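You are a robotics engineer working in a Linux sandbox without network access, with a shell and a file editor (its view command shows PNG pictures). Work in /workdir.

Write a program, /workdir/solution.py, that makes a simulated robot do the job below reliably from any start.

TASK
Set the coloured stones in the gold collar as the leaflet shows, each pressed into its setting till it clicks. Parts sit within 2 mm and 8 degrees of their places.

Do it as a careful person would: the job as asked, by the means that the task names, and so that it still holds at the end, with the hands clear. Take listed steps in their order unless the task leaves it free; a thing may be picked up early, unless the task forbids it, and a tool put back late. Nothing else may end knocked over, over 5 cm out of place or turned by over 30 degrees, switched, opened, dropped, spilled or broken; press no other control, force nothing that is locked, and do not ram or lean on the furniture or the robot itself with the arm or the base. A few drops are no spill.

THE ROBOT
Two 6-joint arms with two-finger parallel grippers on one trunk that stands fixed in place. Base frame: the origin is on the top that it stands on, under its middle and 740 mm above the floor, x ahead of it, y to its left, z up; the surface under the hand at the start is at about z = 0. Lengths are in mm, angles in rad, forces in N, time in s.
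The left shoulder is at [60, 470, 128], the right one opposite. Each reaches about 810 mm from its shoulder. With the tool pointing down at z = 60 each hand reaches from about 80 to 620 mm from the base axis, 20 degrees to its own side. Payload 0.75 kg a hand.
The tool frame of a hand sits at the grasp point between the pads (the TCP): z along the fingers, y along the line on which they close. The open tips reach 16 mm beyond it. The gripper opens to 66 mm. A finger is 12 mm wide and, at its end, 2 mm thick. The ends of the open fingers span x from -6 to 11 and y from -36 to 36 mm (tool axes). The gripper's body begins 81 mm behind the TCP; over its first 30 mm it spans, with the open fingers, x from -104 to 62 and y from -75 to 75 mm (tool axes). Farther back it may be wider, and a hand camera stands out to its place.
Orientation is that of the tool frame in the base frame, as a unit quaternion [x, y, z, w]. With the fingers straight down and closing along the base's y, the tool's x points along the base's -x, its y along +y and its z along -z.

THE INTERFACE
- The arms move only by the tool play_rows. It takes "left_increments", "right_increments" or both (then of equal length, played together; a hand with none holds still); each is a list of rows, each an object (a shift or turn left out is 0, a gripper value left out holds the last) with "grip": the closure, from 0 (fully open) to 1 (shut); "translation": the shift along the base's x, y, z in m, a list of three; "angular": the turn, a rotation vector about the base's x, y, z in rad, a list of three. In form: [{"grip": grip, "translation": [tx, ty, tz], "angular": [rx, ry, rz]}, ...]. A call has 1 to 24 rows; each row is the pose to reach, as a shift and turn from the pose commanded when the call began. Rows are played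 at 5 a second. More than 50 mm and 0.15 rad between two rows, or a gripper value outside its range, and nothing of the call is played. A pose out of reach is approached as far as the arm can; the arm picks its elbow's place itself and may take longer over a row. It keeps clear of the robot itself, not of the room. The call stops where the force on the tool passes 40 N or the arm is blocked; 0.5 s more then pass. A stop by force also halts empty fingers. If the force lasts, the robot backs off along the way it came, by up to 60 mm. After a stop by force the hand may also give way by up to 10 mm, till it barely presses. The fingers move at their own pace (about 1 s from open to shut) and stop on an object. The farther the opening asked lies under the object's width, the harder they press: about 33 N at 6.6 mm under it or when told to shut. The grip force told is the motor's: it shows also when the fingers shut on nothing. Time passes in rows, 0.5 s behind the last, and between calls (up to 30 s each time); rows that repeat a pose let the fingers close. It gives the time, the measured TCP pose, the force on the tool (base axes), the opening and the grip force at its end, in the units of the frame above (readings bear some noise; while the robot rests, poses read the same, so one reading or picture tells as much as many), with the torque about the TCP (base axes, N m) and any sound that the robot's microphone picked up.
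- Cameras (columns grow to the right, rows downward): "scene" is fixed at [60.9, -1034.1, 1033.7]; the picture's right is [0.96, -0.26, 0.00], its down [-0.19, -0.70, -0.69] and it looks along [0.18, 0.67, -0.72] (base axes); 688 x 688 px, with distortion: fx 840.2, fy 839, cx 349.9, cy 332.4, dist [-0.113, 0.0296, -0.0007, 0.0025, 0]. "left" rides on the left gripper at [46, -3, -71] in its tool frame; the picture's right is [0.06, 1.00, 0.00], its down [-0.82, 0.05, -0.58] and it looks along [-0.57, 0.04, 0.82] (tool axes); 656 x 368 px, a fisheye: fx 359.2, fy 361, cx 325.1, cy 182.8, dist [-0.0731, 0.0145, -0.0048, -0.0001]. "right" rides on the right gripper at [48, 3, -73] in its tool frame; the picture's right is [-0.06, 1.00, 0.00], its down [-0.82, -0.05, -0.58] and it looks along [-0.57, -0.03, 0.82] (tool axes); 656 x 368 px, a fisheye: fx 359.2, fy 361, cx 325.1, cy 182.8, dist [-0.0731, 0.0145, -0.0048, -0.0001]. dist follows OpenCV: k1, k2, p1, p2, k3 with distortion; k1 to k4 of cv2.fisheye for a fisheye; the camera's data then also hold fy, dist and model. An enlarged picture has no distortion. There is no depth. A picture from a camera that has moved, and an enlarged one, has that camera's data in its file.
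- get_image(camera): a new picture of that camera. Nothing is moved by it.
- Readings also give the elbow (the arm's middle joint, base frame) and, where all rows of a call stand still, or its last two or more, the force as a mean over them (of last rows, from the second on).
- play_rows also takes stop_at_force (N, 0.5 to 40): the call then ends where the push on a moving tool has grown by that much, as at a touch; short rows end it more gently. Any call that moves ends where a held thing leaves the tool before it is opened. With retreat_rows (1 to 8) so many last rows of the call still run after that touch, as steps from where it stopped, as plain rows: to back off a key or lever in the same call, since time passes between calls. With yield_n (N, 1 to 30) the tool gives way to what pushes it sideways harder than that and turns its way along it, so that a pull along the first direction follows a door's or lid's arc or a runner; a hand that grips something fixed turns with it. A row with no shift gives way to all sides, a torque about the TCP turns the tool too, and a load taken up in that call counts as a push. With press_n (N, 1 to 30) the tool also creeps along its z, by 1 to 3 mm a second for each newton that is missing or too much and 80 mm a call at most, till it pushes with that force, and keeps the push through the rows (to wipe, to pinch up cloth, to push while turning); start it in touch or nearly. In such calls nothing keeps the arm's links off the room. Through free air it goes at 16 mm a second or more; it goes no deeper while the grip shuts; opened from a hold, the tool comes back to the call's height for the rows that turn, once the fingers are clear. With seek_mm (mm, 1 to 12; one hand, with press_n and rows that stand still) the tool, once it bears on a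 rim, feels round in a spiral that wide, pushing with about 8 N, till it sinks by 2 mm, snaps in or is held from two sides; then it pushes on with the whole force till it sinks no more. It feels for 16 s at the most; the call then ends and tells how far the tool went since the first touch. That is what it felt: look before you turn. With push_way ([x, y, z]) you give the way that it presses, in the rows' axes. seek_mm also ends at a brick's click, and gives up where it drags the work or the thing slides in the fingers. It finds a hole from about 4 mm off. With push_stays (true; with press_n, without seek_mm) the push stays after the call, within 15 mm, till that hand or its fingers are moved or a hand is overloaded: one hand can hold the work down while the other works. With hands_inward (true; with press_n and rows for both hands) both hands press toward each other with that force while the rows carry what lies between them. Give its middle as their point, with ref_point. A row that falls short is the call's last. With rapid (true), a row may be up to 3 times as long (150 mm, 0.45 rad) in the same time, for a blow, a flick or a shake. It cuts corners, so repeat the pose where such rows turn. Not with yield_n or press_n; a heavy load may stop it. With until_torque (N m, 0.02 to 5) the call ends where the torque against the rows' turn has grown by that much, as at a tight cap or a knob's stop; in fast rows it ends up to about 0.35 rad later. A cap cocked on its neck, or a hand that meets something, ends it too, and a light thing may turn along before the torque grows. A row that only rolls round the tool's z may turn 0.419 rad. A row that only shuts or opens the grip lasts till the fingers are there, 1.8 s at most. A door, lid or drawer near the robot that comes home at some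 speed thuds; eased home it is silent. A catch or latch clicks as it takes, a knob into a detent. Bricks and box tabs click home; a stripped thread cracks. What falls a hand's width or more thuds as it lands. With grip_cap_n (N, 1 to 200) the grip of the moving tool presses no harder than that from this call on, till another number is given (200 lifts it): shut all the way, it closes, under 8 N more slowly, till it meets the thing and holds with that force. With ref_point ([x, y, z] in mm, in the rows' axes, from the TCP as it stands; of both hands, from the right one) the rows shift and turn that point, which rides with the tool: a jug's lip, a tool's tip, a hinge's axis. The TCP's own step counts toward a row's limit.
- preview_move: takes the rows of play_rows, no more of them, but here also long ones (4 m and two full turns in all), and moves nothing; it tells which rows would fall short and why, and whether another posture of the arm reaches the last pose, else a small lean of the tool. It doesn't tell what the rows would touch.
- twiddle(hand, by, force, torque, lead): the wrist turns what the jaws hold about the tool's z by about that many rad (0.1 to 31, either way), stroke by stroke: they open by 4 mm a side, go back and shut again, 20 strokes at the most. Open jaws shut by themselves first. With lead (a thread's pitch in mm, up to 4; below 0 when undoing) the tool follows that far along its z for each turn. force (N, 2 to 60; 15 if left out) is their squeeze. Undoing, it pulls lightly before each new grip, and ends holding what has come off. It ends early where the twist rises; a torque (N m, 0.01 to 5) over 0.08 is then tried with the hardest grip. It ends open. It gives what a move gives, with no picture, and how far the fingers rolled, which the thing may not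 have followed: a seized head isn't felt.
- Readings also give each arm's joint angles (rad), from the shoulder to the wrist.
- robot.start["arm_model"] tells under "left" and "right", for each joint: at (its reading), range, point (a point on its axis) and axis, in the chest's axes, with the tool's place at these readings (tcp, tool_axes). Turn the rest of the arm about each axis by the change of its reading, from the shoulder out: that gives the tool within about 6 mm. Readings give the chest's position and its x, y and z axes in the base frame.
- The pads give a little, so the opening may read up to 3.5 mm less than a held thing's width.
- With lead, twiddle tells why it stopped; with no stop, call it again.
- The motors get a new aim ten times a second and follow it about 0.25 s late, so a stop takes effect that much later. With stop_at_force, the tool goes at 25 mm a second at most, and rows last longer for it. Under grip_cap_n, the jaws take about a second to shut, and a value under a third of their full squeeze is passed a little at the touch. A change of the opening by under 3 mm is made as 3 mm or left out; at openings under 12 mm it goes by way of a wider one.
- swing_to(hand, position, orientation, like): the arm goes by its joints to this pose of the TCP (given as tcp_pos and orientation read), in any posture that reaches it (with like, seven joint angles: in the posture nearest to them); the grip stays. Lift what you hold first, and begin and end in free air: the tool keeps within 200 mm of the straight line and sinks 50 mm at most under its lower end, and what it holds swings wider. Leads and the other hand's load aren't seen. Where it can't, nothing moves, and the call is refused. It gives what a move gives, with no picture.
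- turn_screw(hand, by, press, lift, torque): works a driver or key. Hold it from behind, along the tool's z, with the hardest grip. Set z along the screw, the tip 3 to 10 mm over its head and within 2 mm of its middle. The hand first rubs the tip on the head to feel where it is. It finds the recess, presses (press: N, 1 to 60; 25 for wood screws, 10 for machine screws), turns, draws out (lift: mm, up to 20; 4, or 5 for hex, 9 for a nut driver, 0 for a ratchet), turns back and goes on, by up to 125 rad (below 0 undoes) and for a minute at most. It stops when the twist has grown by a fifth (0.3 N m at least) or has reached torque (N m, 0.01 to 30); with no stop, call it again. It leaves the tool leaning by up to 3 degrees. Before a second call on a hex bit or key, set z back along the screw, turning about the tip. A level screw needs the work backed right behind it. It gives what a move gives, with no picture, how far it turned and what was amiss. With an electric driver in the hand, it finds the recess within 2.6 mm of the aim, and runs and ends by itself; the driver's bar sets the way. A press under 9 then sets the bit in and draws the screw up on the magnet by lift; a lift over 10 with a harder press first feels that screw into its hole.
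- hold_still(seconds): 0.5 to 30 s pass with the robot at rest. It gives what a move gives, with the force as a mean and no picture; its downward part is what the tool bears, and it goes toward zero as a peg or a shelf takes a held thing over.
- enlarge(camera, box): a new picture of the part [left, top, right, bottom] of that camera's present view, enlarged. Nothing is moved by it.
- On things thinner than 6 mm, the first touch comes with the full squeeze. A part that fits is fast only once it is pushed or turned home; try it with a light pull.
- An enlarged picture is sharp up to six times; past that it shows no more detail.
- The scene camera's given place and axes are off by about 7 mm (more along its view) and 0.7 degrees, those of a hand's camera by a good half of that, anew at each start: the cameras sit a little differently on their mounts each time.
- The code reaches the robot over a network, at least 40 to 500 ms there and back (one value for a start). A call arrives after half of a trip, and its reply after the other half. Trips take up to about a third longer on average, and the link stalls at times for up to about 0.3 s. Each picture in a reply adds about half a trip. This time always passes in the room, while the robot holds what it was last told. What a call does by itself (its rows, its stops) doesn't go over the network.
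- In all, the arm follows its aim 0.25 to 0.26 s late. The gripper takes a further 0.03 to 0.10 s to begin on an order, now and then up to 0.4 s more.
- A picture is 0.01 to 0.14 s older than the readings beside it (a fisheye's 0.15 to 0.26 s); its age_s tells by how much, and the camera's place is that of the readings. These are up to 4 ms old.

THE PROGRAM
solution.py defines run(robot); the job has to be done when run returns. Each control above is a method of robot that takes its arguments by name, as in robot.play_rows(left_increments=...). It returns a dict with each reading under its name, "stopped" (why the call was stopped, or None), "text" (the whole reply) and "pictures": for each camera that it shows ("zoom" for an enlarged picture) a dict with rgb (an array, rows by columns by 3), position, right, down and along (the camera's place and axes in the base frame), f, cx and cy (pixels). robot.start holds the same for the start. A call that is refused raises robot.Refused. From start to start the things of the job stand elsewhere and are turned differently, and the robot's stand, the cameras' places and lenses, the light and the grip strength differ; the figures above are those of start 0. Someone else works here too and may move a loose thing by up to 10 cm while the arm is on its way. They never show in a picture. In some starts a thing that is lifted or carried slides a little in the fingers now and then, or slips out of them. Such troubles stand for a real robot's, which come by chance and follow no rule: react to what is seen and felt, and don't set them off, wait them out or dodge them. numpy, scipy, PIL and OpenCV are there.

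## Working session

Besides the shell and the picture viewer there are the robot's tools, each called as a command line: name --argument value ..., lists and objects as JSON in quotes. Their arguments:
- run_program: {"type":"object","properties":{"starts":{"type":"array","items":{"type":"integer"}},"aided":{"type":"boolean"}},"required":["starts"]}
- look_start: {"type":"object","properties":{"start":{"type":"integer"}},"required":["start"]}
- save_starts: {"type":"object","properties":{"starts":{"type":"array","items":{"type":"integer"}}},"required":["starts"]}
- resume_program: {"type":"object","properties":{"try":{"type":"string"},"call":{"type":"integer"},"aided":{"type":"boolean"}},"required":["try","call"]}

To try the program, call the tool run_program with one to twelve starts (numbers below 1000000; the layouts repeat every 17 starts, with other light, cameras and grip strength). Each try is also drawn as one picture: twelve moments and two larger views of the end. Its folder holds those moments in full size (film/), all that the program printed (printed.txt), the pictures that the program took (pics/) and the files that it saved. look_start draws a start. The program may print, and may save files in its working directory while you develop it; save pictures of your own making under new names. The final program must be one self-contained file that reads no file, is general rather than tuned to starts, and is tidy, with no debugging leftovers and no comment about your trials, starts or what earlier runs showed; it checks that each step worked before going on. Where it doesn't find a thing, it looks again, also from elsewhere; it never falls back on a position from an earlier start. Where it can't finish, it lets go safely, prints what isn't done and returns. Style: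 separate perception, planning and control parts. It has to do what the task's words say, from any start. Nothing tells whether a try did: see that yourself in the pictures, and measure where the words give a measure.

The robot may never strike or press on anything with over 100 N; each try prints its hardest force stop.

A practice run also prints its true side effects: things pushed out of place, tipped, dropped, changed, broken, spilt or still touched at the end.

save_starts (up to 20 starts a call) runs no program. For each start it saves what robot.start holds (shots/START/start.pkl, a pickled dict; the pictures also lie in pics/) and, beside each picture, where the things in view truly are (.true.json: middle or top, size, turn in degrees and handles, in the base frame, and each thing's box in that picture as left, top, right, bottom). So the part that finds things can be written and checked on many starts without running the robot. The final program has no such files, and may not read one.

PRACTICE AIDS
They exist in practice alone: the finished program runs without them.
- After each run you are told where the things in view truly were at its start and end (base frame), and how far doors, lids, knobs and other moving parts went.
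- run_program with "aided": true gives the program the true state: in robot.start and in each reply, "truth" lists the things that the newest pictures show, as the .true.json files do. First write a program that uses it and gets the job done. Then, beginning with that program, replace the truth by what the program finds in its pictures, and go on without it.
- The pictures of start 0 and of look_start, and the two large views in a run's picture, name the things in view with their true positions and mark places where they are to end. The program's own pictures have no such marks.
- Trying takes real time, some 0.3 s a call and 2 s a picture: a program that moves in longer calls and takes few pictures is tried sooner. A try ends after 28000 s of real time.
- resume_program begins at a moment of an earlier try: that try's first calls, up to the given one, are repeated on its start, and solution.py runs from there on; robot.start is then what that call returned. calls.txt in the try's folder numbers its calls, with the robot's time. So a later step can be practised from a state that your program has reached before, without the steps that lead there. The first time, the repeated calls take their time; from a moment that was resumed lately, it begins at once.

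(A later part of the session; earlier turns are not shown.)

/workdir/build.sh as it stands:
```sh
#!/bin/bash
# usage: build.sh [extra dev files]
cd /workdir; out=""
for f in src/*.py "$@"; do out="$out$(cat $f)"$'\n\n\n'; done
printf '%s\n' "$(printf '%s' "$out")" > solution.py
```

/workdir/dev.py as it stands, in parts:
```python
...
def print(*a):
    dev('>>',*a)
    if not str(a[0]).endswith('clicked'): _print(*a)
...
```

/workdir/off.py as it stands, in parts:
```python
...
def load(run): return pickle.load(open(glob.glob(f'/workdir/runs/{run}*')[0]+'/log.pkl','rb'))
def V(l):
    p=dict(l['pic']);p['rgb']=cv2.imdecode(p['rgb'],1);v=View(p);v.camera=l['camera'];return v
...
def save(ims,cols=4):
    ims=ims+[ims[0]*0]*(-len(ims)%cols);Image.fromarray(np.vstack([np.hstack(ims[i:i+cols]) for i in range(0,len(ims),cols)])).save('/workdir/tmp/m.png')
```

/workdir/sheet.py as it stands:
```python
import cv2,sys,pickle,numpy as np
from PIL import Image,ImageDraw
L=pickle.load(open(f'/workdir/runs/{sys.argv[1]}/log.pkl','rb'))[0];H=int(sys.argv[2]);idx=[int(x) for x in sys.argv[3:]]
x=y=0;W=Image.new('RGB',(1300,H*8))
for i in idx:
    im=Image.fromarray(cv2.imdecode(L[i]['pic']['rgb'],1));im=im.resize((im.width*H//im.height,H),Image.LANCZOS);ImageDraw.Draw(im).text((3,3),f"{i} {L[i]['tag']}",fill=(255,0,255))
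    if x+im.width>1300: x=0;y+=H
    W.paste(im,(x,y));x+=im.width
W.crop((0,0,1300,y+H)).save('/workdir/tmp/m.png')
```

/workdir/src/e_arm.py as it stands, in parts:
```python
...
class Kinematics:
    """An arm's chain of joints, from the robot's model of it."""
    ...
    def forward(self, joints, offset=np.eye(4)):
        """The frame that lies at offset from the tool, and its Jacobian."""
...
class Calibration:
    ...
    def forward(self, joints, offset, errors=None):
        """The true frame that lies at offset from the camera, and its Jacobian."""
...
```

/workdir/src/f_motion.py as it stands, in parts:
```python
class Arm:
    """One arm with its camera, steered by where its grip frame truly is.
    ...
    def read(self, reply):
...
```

View /workdir/start0/pics/000_scene.png

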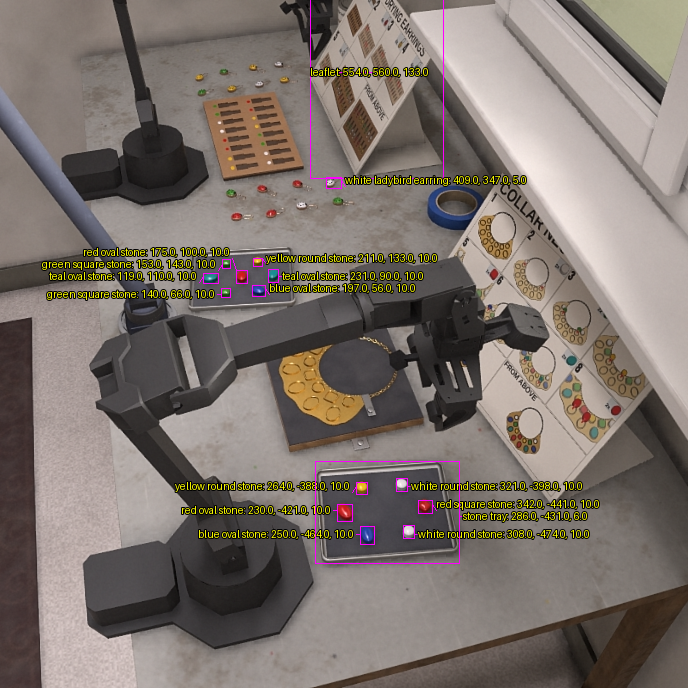

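```bash
cd /workdir && git add src dev.py off.py sheet.py build.sh && git commit -qm "first whole program" ; ls runs; cat runs/013*/dev.txt | head -150
```

```text
002_start3
003_start2
004_start2
005_start2
006_start2
007_start2
008_start2
009_start2
010_start2
011_start3
012_start3
013_start3
014_start3
 [0] call 5 right calibrate
  fingers [-4.05  2.28 -3.79] 1.0
  collar [-5.33  5.53  5.98  2.23  1.74 -4.11] 438 0.77
 [1] call 7 right calibrate
  fingers [-0.01 -0.01 -0.01] 1.0
  collar [-1.22 -3.16 -0.62 -0.04  0.33  0.17] 613 0.77
 [2] call 9 right calibrate
  fingers [-0.02  0.   -0.01] 1.0
  collar [ 2.34 -1.61 -0.23  0.31 -0.02 -0.04] 621 0.79
 [3] call 11 right survey
 [4] call 12 right survey
  rec red [ 336. -397.   10.] ('square', array([ 340.9, -398.8,    1.3]), 50, 0.36)
  rec yellow [ 246. -369.   10.] ('round', array([ 248.5, -370.4,    1.7]), 4, 0.02)
  rec white [ 306. -363.   10.] ('round', array([ 306.1, -362.7,    2.8]), -5, 0.17)
 [5] call 13 right survey
 [6] call 15 right sight_stone
  rec white [ 299. -365.   10.] ('round', array([ 299.7, -365. ,    4.2]), -1, 0.16)
 [7] call 17 right sight_stone
>> white round stone at -66 degrees: the stone is not where it was
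 [8] call 20 right survey
 [9] call 21 right survey
  rec red [ 222. -414.   10.] ('oval', array([ 222.2, -414.5,    3.7]), 129, 0.05)
  rec red [ 335. -399.   10.] ('square', array([ 339.7, -401.4,   -0.9]), 50, 0.12)
  rec yellow [ 245. -372.   10.] ('round', array([ 245.3, -372. ,    3.2]), 0, 0.05)
  rec blue [ 255. -450.   10.] ('oval', array([ 255.6, -450.3,    3.1]), 107, 0.05)
  rec white [ 304. -365.   10.] ('round', array([ 303.5, -364.5,    3. ]), 6, 0.0)
 [10] call 22 right survey
 [11] call 23 right survey
  rec red [ 335. -399.   10.] ('square', array([ 338.6, -401. ,    0.4]), 50, 0.38)
 [12] call 25 right sight_stone
  rec white [ 300. -365.   10.] ('round', array([ 299.7, -364.8,    3.9]), -2, 0.05)
 [13] call 27 right sight_stone
>> white round stone at -66 degrees: the stone is not where it was
 [14] call 30 right survey
 [15] call 31 right survey
  rec red [ 223. -414.   10.] ('oval', array([ 222.7, -414.8,    3.3]), 129, 0.06)
  rec red [ 335. -399.   10.] ('square', array([ 339.8, -401.5,   -0.7]), 50, 0.2)
  rec yellow [ 245. -372.   10.] ('round', array([ 245.6, -372.1,    3.4]), -3, 0.03)
  rec blue [ 255. -449.   10.] ('oval', array([ 256. , -450.4,    2.9]), 107, 0.06)
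  rec white [ 304. -365.   10.] ('round', array([ 303.9, -364.7,    2.9]), 7, 0.0)
 [16] call 32 right survey
 [17] call 33 right survey
  rec red [ 335. -400.   10.] ('square', array([ 339. , -401.2,    0.6]), 50, 0.38)
 [18] call 35 right sight_stone
  rec white [ 300. -365.   10.] ('round', array([ 300. , -364.9,    3.6]), 1, 0.03)
 [19] call 37 right sight_stone
>> white round stone at -66 degrees: the stone is not where it was
 [20] call 40 right survey
 [21] call 41 right survey
  rec red [ 222. -414.   10.] ('oval', array([ 222.4, -414.7,    3.4]), 129, 0.05)
  rec red [ 335. -399.   10.] ('square', array([ 339.5, -401.4,   -0.5]), 50, 0.17)
  rec yellow [ 245. -372.   10.] ('round', array([ 245.4, -372.1,    3.1]), 6, 0.05)
  rec blue [ 255. -449.   10.] ('oval', array([ 255.8, -450.4,    2.8]), 107, 0.05)
  rec white [ 304. -365.   10.] ('round', array([ 303.6, -364.6,    3.1]), 2, 0.0)
 [22] call 42 right survey
 [23] call 43 right survey
  rec red [ 335. -399.   10.] ('square', array([ 338.9, -401.2,    0.4]), 50, 0.38)
 [24] call 45 right sight_stone
  rec white [ 300. -366.   10.] ('round', array([ 299.9, -365. ,    4. ]), 3, 0.14)
 [25] call 47 right sight_stone
>> white round stone at -66 degrees: the stone is not where it was
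 [26] call 50 right survey
 [27] call 51 right survey
  rec red [ 222. -414.   10.] ('oval', array([ 222.5, -414.9,    3.2]), 129, 0.06)
  rec red [ 335. -399.   10.] ('square', array([ 339.3, -401.4,   -0.2]), 50, 0.22)
  rec yellow [ 245. -372.   10.] ('round', array([ 245.5, -372.2,    3.1]), 6, 0.05)
  rec blue [ 255. -450.   10.] ('oval', array([ 255.8, -450.6,    2.8]), 107, 0.05)
  rec white [ 304. -365.   10.] ('round', array([ 303.5, -364.7,    3.1]), -1, 0.0)
 [28] call 52 right survey
 [29] call 53 right survey
  rec red [ 335. -399.   10.] ('square', array([ 338.8, -401.1,    0.5]), 50, 0.36)
 [30] call 55 right sight_stone
  rec white [ 300. -365.   10.] ('round', array([ 300. , -365. ,    3.6]), 1, 0.03)
 [31] call 57 right sight_stone
>> white round stone at -66 degrees: the stone is not where it was
 [32] call 60 right survey
 [33] call 61 right survey
  rec red [ 222. -414.   10.] ('oval', array([ 222.4, -414.5,    3.4]), 129, 0.05)
  rec red [ 335. -399.   10.] ('square', array([ 340.4, -401.7,   -1.8]), 49, 0.05)
  rec yellow [ 245. -371.   10.] ('round', array([ 245.4, -371.9,    3.1]), -2, 0.06)
  rec blue [ 255. -449.   10.] ('oval', array([ 255.7, -450.2,    2.8]), 107, 0.05)
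  rec white [ 304. -364.   10.] ('round', array([ 303.5, -364.4,    3.1]), 2, 0.0)
 [34] call 62 right survey
 [35] call 63 right survey
  rec red [ 335. -399.   10.] ('square', array([ 338.7, -400.9,    0.5]), 50, 0.36)
 [36] call 65 right sight_stone
  rec white [ 300. -365.   10.] ('round', array([ 299.9, -365. ,    3.9]), -1, 0.17)
 [37] call 67 right sight_stone
>> white round stone at -66 degrees: the stone is not where it was
 [38] call 70 right survey
 [39] call 71 right survey
  rec red [ 222. -414.   10.] ('oval', array([ 222.5, -414.5,    3.6]), 129, 0.06)
  rec red [ 335. -399.   10.] ('square', array([ 339.8, -401.4,   -0.8]), 49, 0.19)
  rec yellow [ 245. -372.   10.] ('round', array([ 245.6, -372. ,    3. ]), -5, 0.03)
  rec blue [ 255. -449.   10.] ('oval', array([ 255.7, -450.2,    3.1]), 107, 0.05)
  rec white [ 304. -365.   10.] ('round', array([ 303.7, -364.5,    3. ]), -3, 0.0)
 [40] call 72 right survey
 [41] call 73 right survey
  rec red [ 335. -399.   10.] ('square', array([ 338.7, -401. ,    0.5]), 50, 0.31)
 [42] call 75 right sight_stone
  rec white [ 300. -364.   10.] ('round', array([ 299.8, -364.8,    4. ]), 3, 0.08)
 [43] call 77 right sight_stone
>> white round stone at -66 degrees: the stone is not where it was
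 [44] call 80 right survey
 [45] call 81 right survey
  rec red [ 222. -414.   10.] ('oval', array([ 222.6, -414.8,    3.1]), 129, 0.05)
  rec red [ 335. -399.   10.] ('square', array([ 339.6, -401.5,   -1. ]), 50, 0.16)
  rec yellow [ 245. -372.   10.] ('round', array([ 245.4, -372.1,    3.3]), -3, 0.05)
  rec blue [ 255. -450.   10.] ('oval', array([ 255.9, -450.6,    2.5]), 107, 0.03)
  rec white [ 304. -365.   10.] ('round', array([ 303.4, -364.6,    3.3]), 5, 0.0)
 [46] call 82 right survey
 [47] call 83 right survey
  rec red [ 335. -399.   10.] ('square', array([ 338.9, -401. ,    0.1]), 50, 0.33)
 [48] call 85 right sight_stone
  rec white [ 299. -365.   10.] ('round', array([ 299.9, -364.7,    3.4]), -2, 0.11)
 [49] call 87 right sight_stone
>> white round stone at -66 degrees: the stone is not where it was
 [50] call 90 right survey
 [51] call 91 right survey
  rec red [ 222. -414.   10.] ('oval', array([ 222.6, -414.7,    3.7]), 129, 0.06)
  rec red [ 335. -399.   10.] ('square', array([ 340.3, -401.7,   -1.2]), 50, 0.08)
  rec yellow [ 245. -372.   10.] ('round', array([ 245.7, -372.1,    3.2]), 6, 0.05)
  rec blue [ 255. -450.   10.] ('oval', array([ 255.9, -450.4,    3.1]), 107, 0.08)
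  rec white [ 304. -365.   10.] ('round', array([ 303.6, -364.5,    3.4]), 2, 0.0)
 [52] call 92 right survey
 [53] call 93 right survey
  rec red [ 335. -399.   10.] ('square', array([ 339. , -401.1,    0.5]), 50, 0.34)
 [54] call 94 right survey
 [55] call 96 right sight_stone
  rec white [ 298. -366.   10.] ('round', array([ 297.9, -366. ,    3.3]), 2, 0.16)
 [56] call 98 right sight_stone
>> white round stone at +66 degrees: the stone is not where it was
 [57] call 101 right survey
 [58] call 102 right survey
  rec red [ 222. -414.   10.] ('oval', array([ 222.6, -414.7,    3.5]), 129, 0.06)
  rec red [ 335. -399.   10.] ('square', array([ 340.5, -401.7,   -1.7]), 49, 0.05)
  rec yellow [ 245. -372.   10.] ('round', array([ 245.6, -372.1,    3.1]), -7, 0.03)
  rec blue [ 255. -449.   10.] ('oval', array([ 255.9, -450.4,    3. ]), 107, 0.05)
  rec white [ 304. -365.   10.] ('round', array([ 303.7, -364.6,    3.2]), 7, 0.0)
 [59] call 103 right survey
 [60] call 104 right survey
  rec red [ 335. -399.   10.] ('square', array([ 338.7, -400.9,    0.8]), 50, 0.39)
  rec white [ 304. -365.   10.] ('round', array([ 302.6, -364.3,    4.6]), -2, 0.02)
 [61] call 106 right sight_stone
  rec white [ 298. -366.   10.] ('round', array([ 298. , -366.1,    3.5]), -1, 0.09)
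 [62] call 108 right sight_stone
>> white round stone at +66 degrees: the stone is not where it was
 [63] call 111 right survey
 [64] call 112 right survey
  rec red [ 222. -414.   10.] ('oval', array([ 222.5, -414.8,    3.2]), 129, 0.06)bash: git: command not found
```

```bash
cd /workdir && mkdir -p bak && cp -r src bak/src_01 && grep -n -v "survey\|  rec " runs/013*/dev.txt | sed -n '40,330p' | cut -c1-150
```

```text
158: [67] call 116 right sight_stone
160: [68] call 118 right sight_stone
161:>> white round stone at +66 degrees: the stone is not where it was
172: [73] call 126 right sight_stone
174: [74] call 128 right sight_stone
175:>> white round stone at +66 degrees: the stone is not where it was
187: [79] call 136 right sight_stone
189: [80] call 138 right sight_stone
190:>> white round stone at +66 degrees: the stone is not where it was
201: [85] call 146 right sight_stone
203: [86] call 148 right sight_stone
204:>> white round stone at +66 degrees: the stone is not where it was
215: [91] call 156 right sight_stone
217: [92] call 158 right sight_stone
218:>> white round stone at +66 degrees: the stone is not where it was
229: [97] call 166 right sight_stone
231: [98] call 168 right sight_stone
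232:>> white round stone at +66 degrees: the stone is not where it was
250:  move off [-0.74  1.53 -9.77  0.78  0.27 -0.02] calibrate
251: [107] call 183 left calibrate
252:  fingers [ 0.43 -0.79 -1.08] 0.99
253:  collar [-5.93 10.4   1.91  0.49  3.48 -1.87] 642 0.77
254: [108] call 185 left calibrate
255:  fingers [ 0.01  0.   -0.11] 0.99
256:  collar [-0.89 -4.66 -0.49 -0.08 -0.1   0.07] 478 0.75
257: [109] call 187 left calibrate
258:  fingers [-0.01  0.05 -0.15] 0.99
259:  collar [-0.02  0.07  0.17  0.09  0.06 -0.11] 645 0.79
269: [112] call 192 left sight_stone
271: [113] call 194 left sight_stone
273:  picked green square stone [1.55 0.   3.56] 14.5 call 196
274:  lowered 7.9 [-44.9   24.89  -4.29] 3.5 put_down
275:  move off [ 1.01  0.44 -6.6   0.93  0.11 -0.  ] rise
276:  move off [-2.64  0.31  7.07 -0.46 -1.54 -0.22] park
277:  move off [ 1.48 -2.29 -5.89 -0.47  0.7   0.12] pick
278: [114] call 208 right sight_stone
280: [115] call 210 right sight_stone
282:  picked green square stone [-0.89  0.    2.96] 14.5 call 212
283:  move off [ 0.37 -1.69 -7.41 -0.94  0.22 -0.12] rise
284: [116] call 215 right measure_load
285:  load [-0.48 -0.02 -0.43] [-0.   -0.   -0.03] 32 0.97
286: [117] call 217 right insert
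287:  collar [-0.72 -2.15 -0.1   0.07 -0.06  0.11] 277 0.74
288:  lined [-0.36 -0.09  0.  ] call 221
289:  lowered 14.3 [ 0.34  0.15 -0.02] 4.1 insert
290:    push 13 24.3 False
291:    push 4 24.4 False
292:  lined [-0.37 -0.06  0.  ] call 229
293:  lowered 10.5 [ 0.61  0.68 12.97] 7.9 press_home
294:    push 13 33.8 False
295:   TEXT 232 ['heard: snap']
296:    push 18 32.9 True
297:    push 6 33.0 True
298:>> green square stone at -44 degrees: clicked
407:>> green square stone at +44 degrees: no such stone was found
458: [181] call 331 left sight_stone
460: [182] call 333 left sight_stone
462:  picked green square stone [0.34 0.   4.47] 14.5 call 335
463:  lowered 6.3 [-45.12  25.01  -3.61] 3.3 put_down
464:  move off [ 0.38  1.45 -7.31  0.8   0.17 -0.02] rise
465:  move off [-1.58  0.18  7.76 -0.46 -1.77 -0.1 ] park
466:  move off [-0.67 -2.19 -5.13 -1.54  0.03 -0.21] pick
467: [183] call 347 right sight_stone
469: [184] call 349 right sight_stone
471:  picked green square stone [1.84 0.   4.22] 14.5 call 351
472:  move off [ 0.59 -0.37 -7.3  -0.98  0.17  0.04] rise
473: [185] call 354 right measure_load
474:  load [-0.02 -0.1  -0.12] [0.01 0.   0.54] 32 0.84
475:  move off [ 0.96 -0.29  5.2   0.4  -0.53  0.55] carry
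476: [186] call 356 right insert
477:  collar [ 0.35 -0.52  0.04 -0.17  0.05  0.14] 284 0.78
478:  lined [0.26 0.03 0.  ] call 360
479:  lowered 12.4 [1.86 0.05 0.28] 6.4 insert
480:    push 6 25.5 False
481:  move off [-0.67 -0.89 -7.12 -0.94  0.37  0.44] rise
482:  lined [0.1  0.58 0.  ] call 366
483:  lowered 8.7 [-0.45  0.05 13.89] 5.9 press_home
484:    push 7 34.8 False
485:    push 15 34.7 False
486:    push 19 34.5 False
487:   TEXT 371 ['heard: snap']
488:    push 21 33.6 True
489:    push 3 33.8 True
490:>> green square stone at +44 degrees: clicked
491:  move off [ 1.01  2.2   5.06  1.56 -1.47  0.01] pick
492: [187] call 375 right sight_stone
494: [188] call 377 right sight_stone
496:  picked yellow round stone [-0.55  0.    3.78] 14.5 call 379
497:  move off [-0.95 -0.46 -5.16 -0.38 -0.33 -0.08] carry
498: [189] call 382 right measure_load
499:  load [ 0.31  0.03 -0.55] [-0.    0.   -0.12] 36 1.0
500: [190] call 385 right insert
501:  collar [-0.05  0.49 -0.34  0.09 -0.14  0.13] 305 0.77
502:  lined [0.24 0.23 0.  ] call 387
503:  lowered 12.0 [0.13 0.27 1.92] 2.9 insert
504:    push 8 27.1 False
505:    push 2 27.1 False
506:  lined [-0.55 -0.26  0.  ] call 395
507:  lowered 11.9 [ 0.56  0.31 13.27] 8.8 press_home
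508:    push 15 34.2 False
509:    push 16 34.2 False
510:    push 18 34.1 False
511:   TEXT 400 ['heard: snap']
512:    push 20 33.2 True
513:    push 7 33.4 True
514:>> yellow round stone at -22 degrees: clicked
515: [191] call 406 left sight_stone
517: [192] call 408 left sight_stone
519:  picked yellow round stone [-0.34  0.    3.97] 14.5 call 410
520:  lowered 6.9 [-45.98  24.78  -3.12] 9.1 put_down
521:  move off [-0.21  0.97 -6.82  0.68  0.25 -0.01] rise
522:  move off [-1.8  -1.33  8.29 -0.91 -1.41 -0.2 ] park
523: [193] call 422 right sight_stone
525: [194] call 424 right sight_stone
527:  picked yellow round stone [0.12 0.   4.22] 14.5 call 426
528:  move off [-0.54 -1.25 -7.61 -0.7   0.19  0.01] rise
529: [195] call 429 right measure_load
530:  load [0.31 0.02 0.64] [-0.    0.01 -0.05] 36 1.0
531: [196] call 431 right insert
532:  collar [-0.01  0.    0.09 -0.05 -0.07  0.11] 289 0.77
533:  lined [-0.3  0.2  0. ] call 434
534:  lowered 14.6 [0.49 0.31 1.82] 3.8 insert
535:    push 8 26.3 False
536:    push 6 26.3 False
537:  lined [0.01 0.35 0.  ] call 442
538:  lowered 9.4 [-0.15  0.65 13.93] 4.3 press_home
539:    push 13 34.8 False
540:    push 12 34.8 False
541:    push 13 34.7 False
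542:    push 17 34.6 False
543:   TEXT 448 ['heard: snap']
544:    push 20 34.4 True
545:    push 4 33.9 True
546:>> yellow round stone at +22 degrees: clicked
547:  move off [ 2.6   1.59  4.25 -0.04 -0.14 -0.3 ] pick
548: [197] call 452 right sight_stone
550: [198] call 454 right sight_stone
552:  picked red square stone [0.83 0.   4.09] 14.5 call 456
553: [199] call 459 right measure_load
554:  load [-0.64 -0.08 -0.54] [0.01 0.   0.38] 32 0.84
555: [200] call 461 right insert
556:  collar [-0.14  0.25 -0.15  0.01 -0.05  0.13] 256 0.75
557:  lined [ 0.27 -0.2   0.  ] call 463
558:  lowered 12.7 [0.86 0.11 1.72] 5.2 insert
559:    push 8 27.2 False
560:    push 6 27.3 False
561:  lined [ 0.3  -0.26  0.  ] call 472
562:  lowered 10.9 [-0.1   1.44 14.  ] 3.5 press_home
563:    push 6 34.7 False
564:    push 13 34.6 False
565:    push 15 34.5 False
566:    push 17 34.4 False
567:   TEXT 478 ['heard: snap']
568:    push 17 33.4 True
569:    push 0 33.6 True
570:>> red square stone at +0 degrees: clicked
571:  move off [ 1.47  1.15  6.    1.18 -0.32 -0.3 ] pick
572: [201] call 482 right sight_stone
574: [202] call 484 right sight_stone
576:  picked blue oval stone [0.28 0.   4.54] 16.3 call 486
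577: [203] call 489 right measure_load
578:  load [-2.15  0.06 -0.14] [-0.04  0.06 -7.15] 35 0.9
579: [204] call 492 right insert
580:  collar [-0.25  0.12 -0.37 -0.04  0.22  0.09] 172 0.87
581:  lined [0.09 0.16 0.  ] call 496
582:  lowered 12.5 [-0.19  0.01  1.88] 8.0 insert
583:    push 9 27.5 False
584:  lined [0.11 0.18 0.  ] call 503
585:  lowered 8.7 [ 0.08 -0.16 13.34] 7.5 press_home
586:    push 12 34.2 False
587:    push 14 34.1 False
588:    push 22 34.0 False
589:   TEXT 508 ['heard: snap']
590:    push 23 33.0 True
591:    push 9 33.2 True
592:>> blue oval stone at -55 degrees: clicked
593: [205] call 514 left sight_stone
595: [206] call 516 left sight_stone
597:  picked blue oval stone [-0.42  0.    3.29] 16.3 call 518
598:  lowered 8.5 [-45.72  23.5   -1.83] 6.5 put_down
599:  move off [-0.44  0.26 -7.02  0.93  0.37  0.02] rise
600:  move off [-0.94 -0.44  7.95 -0.57 -1.54 -0.32] park
601: [207] call 530 right sight_stone
603: [208] call 532 right sight_stone
605:  picked blue oval stone [-0.15  0.    3.16] 16.3 call 534
606:  move off [ 0.07 -1.32 -7.77 -0.81 -0.12  0.15] rise
607: [209] call 537 right measure_load
608:  load [ 0.88 -0.05 -0.24] [-0.    0.01 -0.41] 36 0.95
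609:  move off [ 1.11 -0.62  5.63  0.26 -0.42 -0.06] carry
610: [210] call 539 right insert
611:  collar [ 0.48 -0.13  0.61  0.22  0.5  -0.09] 177 0.81
612:  lined [-0.11  0.27  0.  ] call 546
613:  lowered 12.9 [0.43 0.64 2.19] 8.1 insert
614:    push 9 26.5 False
615:  move off [-0.71  1.03 -8.02 -0.58  0.28  0.34] rise
616:  lined [-0.29  0.33  0.  ] call 553
617:  lowered 6.4 [-0.09  0.35 15.29] 2.5 press_home
618:    push 8 34.8 False
619:    push 7 34.7 False
620:    push 12 34.6 False
621:    push 19 34.5 False
622:    push 18 34.3 False
623:   TEXT 560 ['heard: snap']
624:    push 20 33.1 True
625:    push -1 33.5 True
626:>> blue oval stone at +55 degrees: clicked
627:  move off [-0.45  1.53  5.45  0.72 -1.98  0.17] park
628: [211] call 566 left sight_stone
630: [212] call 568 left sight_stone
632:  picked teal oval stone [1.14 0.   3.93] 16.3 call 570
633:  lowered 7.0 [-44.98  24.95  -2.18] 6.2 put_down
634:  move off [ 0.09  0.66 -6.11  0.71  0.31  0.12] rise
635:  move off [-1.01 -0.52  6.98 -0.92 -1.86 -0.34] park
636: [213] call 582 right sight_stone
638: [214] call 584 right sight_stone
640:  picked teal oval stone [0.17 0.   3.58] 16.3 call 586
641:  move off [-1.05 -1.   -6.36 -0.85  0.05 -0.13] rise
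642: [215] call 589 right measure_load
643:  load [-0.07 -0.01 -0.04] [0.   0.01 0.8 ] 34 0.85
644: [216] call 591 right insert
645:  collar [-0.12  0.35 -0.07 -0.09  0.17  0.1 ] 221 0.84
646:  lined [-0.15 -0.13  0.  ] call 594
647:  lowered 13.7 [0.03 0.24 2.09] 9.7 insert
648:    push 9 26.7 False
649:  lined [-0.4   0.55  0.  ] call 601
650:  lowered 10.8 [ 0.9  -0.03 13.74] 7.9 press_home
651:    push 13 34.7 False
652:    push 16 34.6 False
653:    push 20 34.4 False
654:    push 23 34.3 False
655:   TEXT 607 ['heard: snap']
656:    push 21 33.3 True
657:    push 6 33.6 True
658:>> teal oval stone at -33 degrees: clicked
659: [217] call 613 left sight_stone
661: [218] call 615 left sight_stone
663:  picked teal oval stone [1.05 0.   3.11] 16.3 call 617
664:  lowered 9.4 [-46.74  24.11  -2.22] 4.8 put_down
665:  move off [-1.18 -0.93 -7.26  0.75  0.52 -0.07] rise
666: [219] call 629 right sight_stone
668: [220] call 631 right sight_stone
670:  picked teal oval stone [-0.8   0.    2.96] 16.3 call 633
671:  move off [-1.13 -1.31 -7.43 -0.56  0.48 -0.1 ] rise
672: [221] call 636 right measure_load
673:  load [-0.85 -0.03  0.11] [-0.    0.01 -0.36] 37 0.97
674:  move off [ 1.15 -0.15  5.22  0.17 -0.17 -0.16] carry
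675: [222] call 638 right insert
676:  collar [ 0.09 -0.    0.38 -0.07 -0.1   0.08] 212 0.84
677:  lined [-0.25 -0.23  0.  ] call 640
678:  lowered 13.4 [0.19 0.14 2.38] 8.4 insert
679:    push 9 26.2 False
680:  move off [-0.61 -0.85 -5.57 -0.5   0.38 -0.21] rise
681:  lined [0.05 0.37 0.  ] call 648
682:  lowered 11.3 [-0.47 -0.03 13.79] 5.7 press_home
683:    push 9 34.8 False
684:    push 12 34.6 False
685:    push 19 34.5 False
686:   TEXT 653 ['heard: snap']
687:    push 20 33.6 True
688:    push 4 33.7 True
689:>> teal oval stone at +33 degrees: clicked
690:  move off [ 2.51  2.55  5.27  0.44 -1.71  0.11] pick
691: [223] call 658 right sight_stone
693:  move off [ 1.44  0.61 24.67  0.46 -1.54  0.13] pick
694: [224] call 660 right sight_stone
696:  move off [-4.69 -2.32 10.02 -0.14  0.65  0.04] pick
697:  move off [-4.92 -2.45  9.84 -0.19  0.8   0.04] pick
698:>> red oval stone at -11 degrees: the fingers did not get down beside the stone
699:  move off [-3.04 -0.65  4.   -0.23  1.51 -0.02] rise
700:  move off [ 15.37  -2.29 -10.36  -0.32  -0.07   0.27] park
701: [225] call 667 left sight_stone
703: [226] call 669 left sight_stone
705:  picked red oval stone [-1.35  0.    3.44] 16.3 call 671
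706:  lowered 5.8 [-44.99  23.82  -2.08] 8.3 put_down
707:  move off [-0.42  0.84 -6.53  0.71  0.31 -0.12] rise
708:  move off [-1.6   0.75 10.43  0.34 -1.26  0.16] park
709:  move off [ -5.66  -0.78 -18.73  -0.24  -0.03  -0.11] pick
710: [227] call 683 right sight_stone
712: [228] call 685 right sight_stone
714:  picked red oval stone [-2.07  0.    2.48] 16.3 call 687
715:  move off [-1.04  0.92 -8.36 -0.66  0.04  0.06] rise
716:  move off [-2.08 -0.    5.32 -0.51  0.62  0.05] carry
717: [229] call 690 right measure_load
718:  load [-0.88  0.03  0.35] [ 0.    0.01 -0.5 ] 36 1.0
719: [230] call 692 right insert
720:  collar [-0.23  0.42  0.08  0.1   0.03  0.08] 238 0.98
721:  move off [-1.27 -1.07  6.72  0.83 -0.1  -0.18] insert
722:  lined [ 0.13 -0.19  0.  ] call 694
723:  lowered 16.2 [-0.03  0.47  2.5 ] 8.2 insert
724:    push 11 25.5 False
725:  lined [-0.24 -0.03  0.  ] call 702
```

```bash
cd /workdir && cat ex9.py; cat runs/014*/printed.txt | cut -c1-600 | head -60
```

```text
def run(robot):
    np.set_printoptions(suppress=True,linewidth=200,precision=1)
    first=True
    for side,pts in (('right',((223,-413),(250,-420),(275,-420))),('left',((119,55),(150,80)))):
        a=Arm(robot,side);a.move(plan_parking(a));A=a.kinematics.forward(a.aim)[0]
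        for p in pts:
            out=[]
            for yaw in range(-150,181,30):
                g=down_pose([*p,8],np.radians(yaw));q=a.posture(g)
                if q is None: out.append(f'{yaw}:none');continue
                rows=[]
                for qq in (a.aim+(q-a.aim)*.5,a.posture(raised(g,60)),q):
                    d=difference(a.kinematics.forward(qq)[0],A);rows.append({'translation':(d[:3]/1000).tolist(),'angular':d[3:].tolist()})
                r=robot.preview_move(**{side+'_increments':rows})
                if first or (yaw in(-60,120) and p[0]==223): print(yaw,{k:str(v)[:420] for k,v in r.items() if k not in('truth','pictures','text')},r['text'][:420]);first=False
                out.append(f"{yaw}:{len(r['text'])}")
            print(side,p,round(distance(p,a.shoulder)),' '.join(out))
-150 {'stopped': 'None', 'every row is in reach': ''} every row is in reach
-60 {'stopped': 'None', 'right hand would fall short': "row 3 (row 3: the arm would meet the robot's body; short by 22.0 mm and 0.0 rad; no clear posture reaches the last pose from here; it does with the tool turned by [-0.122, 0.227, 0.0] rad about the base axes)"} right hand would fall short: row 3 (row 3: the arm would meet the robot's body; short by 22.0 mm and 0.0 rad; no clear posture reaches the last pose from here; it does with the tool turned by [-0.122, 0.227, 0.0] rad about the base axes)
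120 {'stopped': 'None', 'right hand would fall short': "row 3 (row 3: the arm would meet the robot's body; short by 29.0 mm and 0.0 rad; no clear posture reaches the last pose from here; it does with the tool turned by [-0.244, 0.07, 0.0] rad about the base axes)"} right hand would fall short: row 3 (row 3: the arm would meet the robot's body; short by 29.0 mm and 0.0 rad; no clear posture reaches the last pose from here; it does with the tool turned by [-0.244, 0.07, 0.0] rad about the base axes)
right (223, -413) 173 -150:21 -120:235 -90:234 -60:237 -30:21 0:21 30:21 60:21 90:237 120:236 150:236 180:169
right (250, -420) 196 -150:21 -120:21 -90:21 -60:21 -30:21 0:21 30:21 60:21 90:21 120:21 150:21 180:169
right (275, -420) 221 -150:21 -120:21 -90:21 -60:21 -30:21 0:21 30:21 60:21 90:21 120:21 150:21 180:169
left (119, 55) 419 -150:none -120:none -90:none -60:21 -30:21 0:21 30:21 60:21 90:none 120:none 150:none 180:none
left (150, 80) 400 -150:none -120:none -90:none -60:21 -30:21 0:21 30:21 60:21 90:21 120:none 150:none 180:none
```

```bash
cd /workdir && ./build.sh && cat > tmp/t8.py <<'E'
exec(open('/workdir/off.py').read())
L,M=load('013')
st=pickle.load(open('shots/3/start.pkl','rb'))
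for side in('right','left'):
    K=Kinematics(st,side);print(side,K.axes.round(2).tolist(),K.limits.round(2).tolist(),K.home)
    m=[x for x in M if x[0]==side];rows=[]
    for a,b in zip(m,m[1:]):
        if b[2] is None or np.linalg.norm(b[4][:3])>11: continue
        if b[5] in('rise',) and 0: continue
        s=np.sign(b[2]-a[1])*(np.abs(b[2]-a[1])>.02)
        e=b[1]-b[2]
        sag_before=b[3]-.7*e*(np.abs(b[1]-a[1])>.005)
        y=b[1]-(b[2]-sag_before+Arm.PLAY*s)
        lev=K.forward(b[1])[1][2]
        rows.append((s,y,lev,b[5]))
    for j in range(6):
        r=[x for x in rows if x[0][j]!=0]
        A=np.array([[1,x[0][j],-x[2][j]/100 if j in(1,2) else 0] for x in r]);y=np.array([x[1][j] for x in r])
        c=np.linalg.lstsq(A,y,rcond=None)[0];print(j,len(r),(c*1000).round(1),'res',(np.std(y-A@c)*1000).round(1))
        if j in(1,2) and side=='right':
            for sg in(1,-1):
                print('   ',sg,[(int(-x[2][j]),int(round(x[1][j]*1000)),x[3][:4]) for x in r[-70:] if x[0][j]==sg])
E
python tmp/t8.py
```

```text
right [[0.0, 0.0, 1.0], [-0.21, 0.98, 0.0], [-0.21, 0.98, 0.0], [0.97, 0.21, 0.15], [-0.21, 0.98, 0.0], [-0.01, -0.0, -1.0]] [[-3.05, 3.05], [-1.82, 1.22], [0.03, 3.11], [-3.05, 3.05], [-1.83, 2.2], [-3.05, 3.05]] [ 0.21 -0.31  1.73  0.    1.73  0.21]
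0 90 [ 4.8 -1.2  0. ] res 7.2
1 164 [-18.1 -17.3   6.6] res 13.1
    1 [(449, -2, 'carr'), (449, -6, 'inse'), (210, -27, 'pick'), (211, -26, 'pick'), (404, -13, 'carr'), (472, -5, 'pick'), (478, -3, 'pick'), (423, -6, 'inse'), (275, -7, 'pick'), (275, -4, 'pick'), (414, -13, 'carr'), (191, -14, 'pick'), (191, -17, 'pick'), (400, -12, 'carr'), (336, -16, 'inse'), (471, -6, 'pick'), (476, -2, 'pick'), (476, -1, 'carr'), (477, -5, 'inse'), (475, -7, 'pick'), (479, -8, 'pick'), (481, -6, 'pick'), (342, -18, 'inse'), (479, -4, 'pick'), (481, -5, 'pick'), (441, -7, 'inse'), (477, -53, 'pick'), (365, -66, 'inse'), (235, -39, 'park'), (203, -28, 'surv')]
    -1 [(471, 50, 'rise'), (440, 39, 'carr'), (448, 41, 'rise'), (211, 8, 'pick'), (212, 13, 'rise'), (374, 29, 'carr'), (376, 27, 'rise'), (239, 17, 'park'), (477, 40, 'rise'), (428, 37, 'carr'), (283, 33, 'pick'), (274, 24, 'rise'), (398, 30, 'carr'), (193, 16, 'pick'), (191, 16, 'rise'), (337, 25, 'carr'), (334, 24, 'rise'), (334, 22, 'rise'), (239, 13, 'park'), (474, 41, 'rise'), (446, 43, 'carr'), (476, 44, 'rise'), (237, 18, 'park'), (480, 38, 'rise'), (403, 27, 'carr'), (344, 25, 'carr'), (341, 22, 'rise'), (341, 24, 'rise'), (238, 15, 'park'), (479, 36, 'rise'), (434, 35, 'carr'), (438, 36, 'rise'), (170, 13, 'pick'), (160, -73, 'rise'), (161, -66, 'rise'), (478, -1, 'rise'), (407, -10, 'carr'), (367, -12, 'carr'), (368, -17, 'rise'), (199, 18, 'surv')]
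2 170 [ 28.3 -10.8  -9.9] res 12.9
    1 [(238, -4, 'pick'), (219, 1, 'pick'), (261, -1, 'carr'), (261, 1, 'inse'), (306, -4, 'park'), (280, -6, 'pick'), (277, -5, 'carr'), (276, -7, 'carr'), (273, -4, 'inse'), (264, -17, 'pick'), (238, -16, 'pick'), (222, -15, 'pick'), (268, -5, 'carr'), (267, 1, 'inse'), (269, -12, 'pick'), (237, -14, 'pick'), (220, -11, 'pick'), (258, -1, 'carr'), (252, 3, 'inse'), (286, -5, 'pick'), (280, -8, 'pick'), (279, -12, 'carr'), (285, -7, 'inse'), (310, -8, 'park'), (272, 6, 'carr'), (262, 0, 'carr'), (254, 4, 'inse'), (305, -6, 'park'), (280, 3, 'pick'), (277, -1, 'carr'), (276, -8, 'inse'), (280, -9, 'pick'), (271, -40, 'carr'), (265, -50, 'carr'), (261, -37, 'inse'), (304, -105, 'surv')]
    -1 [(252, 14, 'rise'), (268, 24, 'carr'), (265, 23, 'rise'), (265, 18, 'rise'), (275, 19, 'rise'), (286, 20, 'pick'), (284, 17, 'rise'), (273, 12, 'rise'), (277, 18, 'rise'), (254, 10, 'rise'), (275, 21, 'carr'), (269, 16, 'rise'), (273, 20, 'rise'), (256, 8, 'rise'), (269, 22, 'carr'), (260, 21, 'rise'), (269, 18, 'rise'), (286, 19, 'pick'), (283, 15, 'rise'), (290, 8, 'carr'), (289, 8, 'rise'), (294, 6, 'rise'), (289, 21, 'pick'), (284, 20, 'rise'), (262, 22, 'rise'), (269, 20, 'rise'), (288, 18, 'pick'), (283, 26, 'rise'), (282, 14, 'carr'), (267, -41, 'rise'), (282, -8, 'rise'), (259, -23, 'rise'), (267, -24, 'rise'), (305, -57, 'park')]
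3 4 [ 4.6 -7.   0. ] res 9.5
4 190 [11.9 -6.2  0. ] res 26.9
5 103 [ 5.3 -1.4  0. ] res 11.2
left [[0.0, 0.0, -1.0], [0.0, 1.0, 0.0], [0.0, 1.0, 0.0], [-0.99, 0.0, -0.14], [0.0, 1.0, 0.0], [0.01, -0.0, 1.0]] [[-3.05, 3.05], [-1.82, 1.22], [0.03, 3.11], [-3.05, 3.05], [-1.83, 2.2], [-3.05, 3.05]] [ 0.   -0.06  1.49 -0.    1.72  0.  ]
0 38 [ 4.1 -0.2  0. ] res 4.7
1 74 [-23.1 -18.4   7.5] res 7.2
2 68 [29.6 -9.5 -9.4] res 9.0
3 1 [-5.9 -5.9  0. ] res 0.0
4 76 [ 7.6 -5.1  0. ] res 10.4
5 39 [7.1 0.3 0. ] res 5.7
```

```bash
cd /workdir && cat tmp/t7.py; cat > tmp/t9.py <<'E'
exec(open('/workdir/off.py').read())
L,M=load('013')
print(L[113]['truth'][:3])
ims=[]
for i in (112,113,114,115,116,181,182,183,184,185,197,198,199):
    v=V(L[i]);ims.append(cv2.resize(v.rgb.astype(np.uint8),(325,325),interpolation=cv2.INTER_AREA))
save(ims[:12])
E
python tmp/t9.py
```

```text
exec(open('/workdir/off.py').read())
L,M=load('013');ims=[]
st=pickle.load(open('shots/3/start.pkl','rb'));K=Kinematics(st,'left');print(K.limits.T,K.axes.T)
for i in (7,13,160):
    v=V(L[i]);c=v.on_plane(v.size/2,10) if v.model is None else None
    for col,p in stone_patches(v,L[i]['collar'],c,60):
        s=recognise(v,col,p,hid(v,L[i]));print(i,col,p,s and (s.shape.name,s.frame[:3,3],s.misfit))
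for i,l in enumerate(L):
    if l['tag']=='sight_stone' and len(ims)<7:
        v=V(l);c=v.on_plane(v.size/2,10)
        for col,p in stone_patches(v,l['collar'],c,30):
            if col in('green','red'):
                s=recognise(v,col,p,hid(v,l))
                if s and s.shape is SQUARE and (i%2 or col=='red'): print(i,col,s.frame[:3,3],round(s.misfit,2));ims.append(overlay(v,s.frame,s.shape,tint_image(v,col)))
v=V(L[160]);f=fit_stone(v,tint_image(v,'green'),SQUARE,level_pose([208,182,4],0),[6,6,4,.004,.004,.4],2.5,hid(v,L[160]));print(f.share,f.frame[:3,3]);ims.append(overlay(v,f.frame,SQUARE,tint_image(v,'green')))
save(ims)
[{'name': 'white round stone', 'centre': [301.0, -368.0, 10.0], 'size': [16.0, 16.0, 12.0], 'yaw': -76.0, 'tilt': 0, 'foot_top_z': [4.0, 16.0]}, {'name': 'green square stone', 'centre': [214.0, 180.0, 10.0], 'size': [16.0, 16.0, 12.0], 'yaw': 92.0, 'tilt': 0, 'foot_top_z': [4.0, 16.0]}, {'name': 'yellow round stone', 'centre': [272.0, 182.0, 10.0], 'size': [16.0, 16.0, 12.0], 'yaw': 30.0, 'tilt': 0, 'foot_top_z': [4.0, 16.0]}]
```

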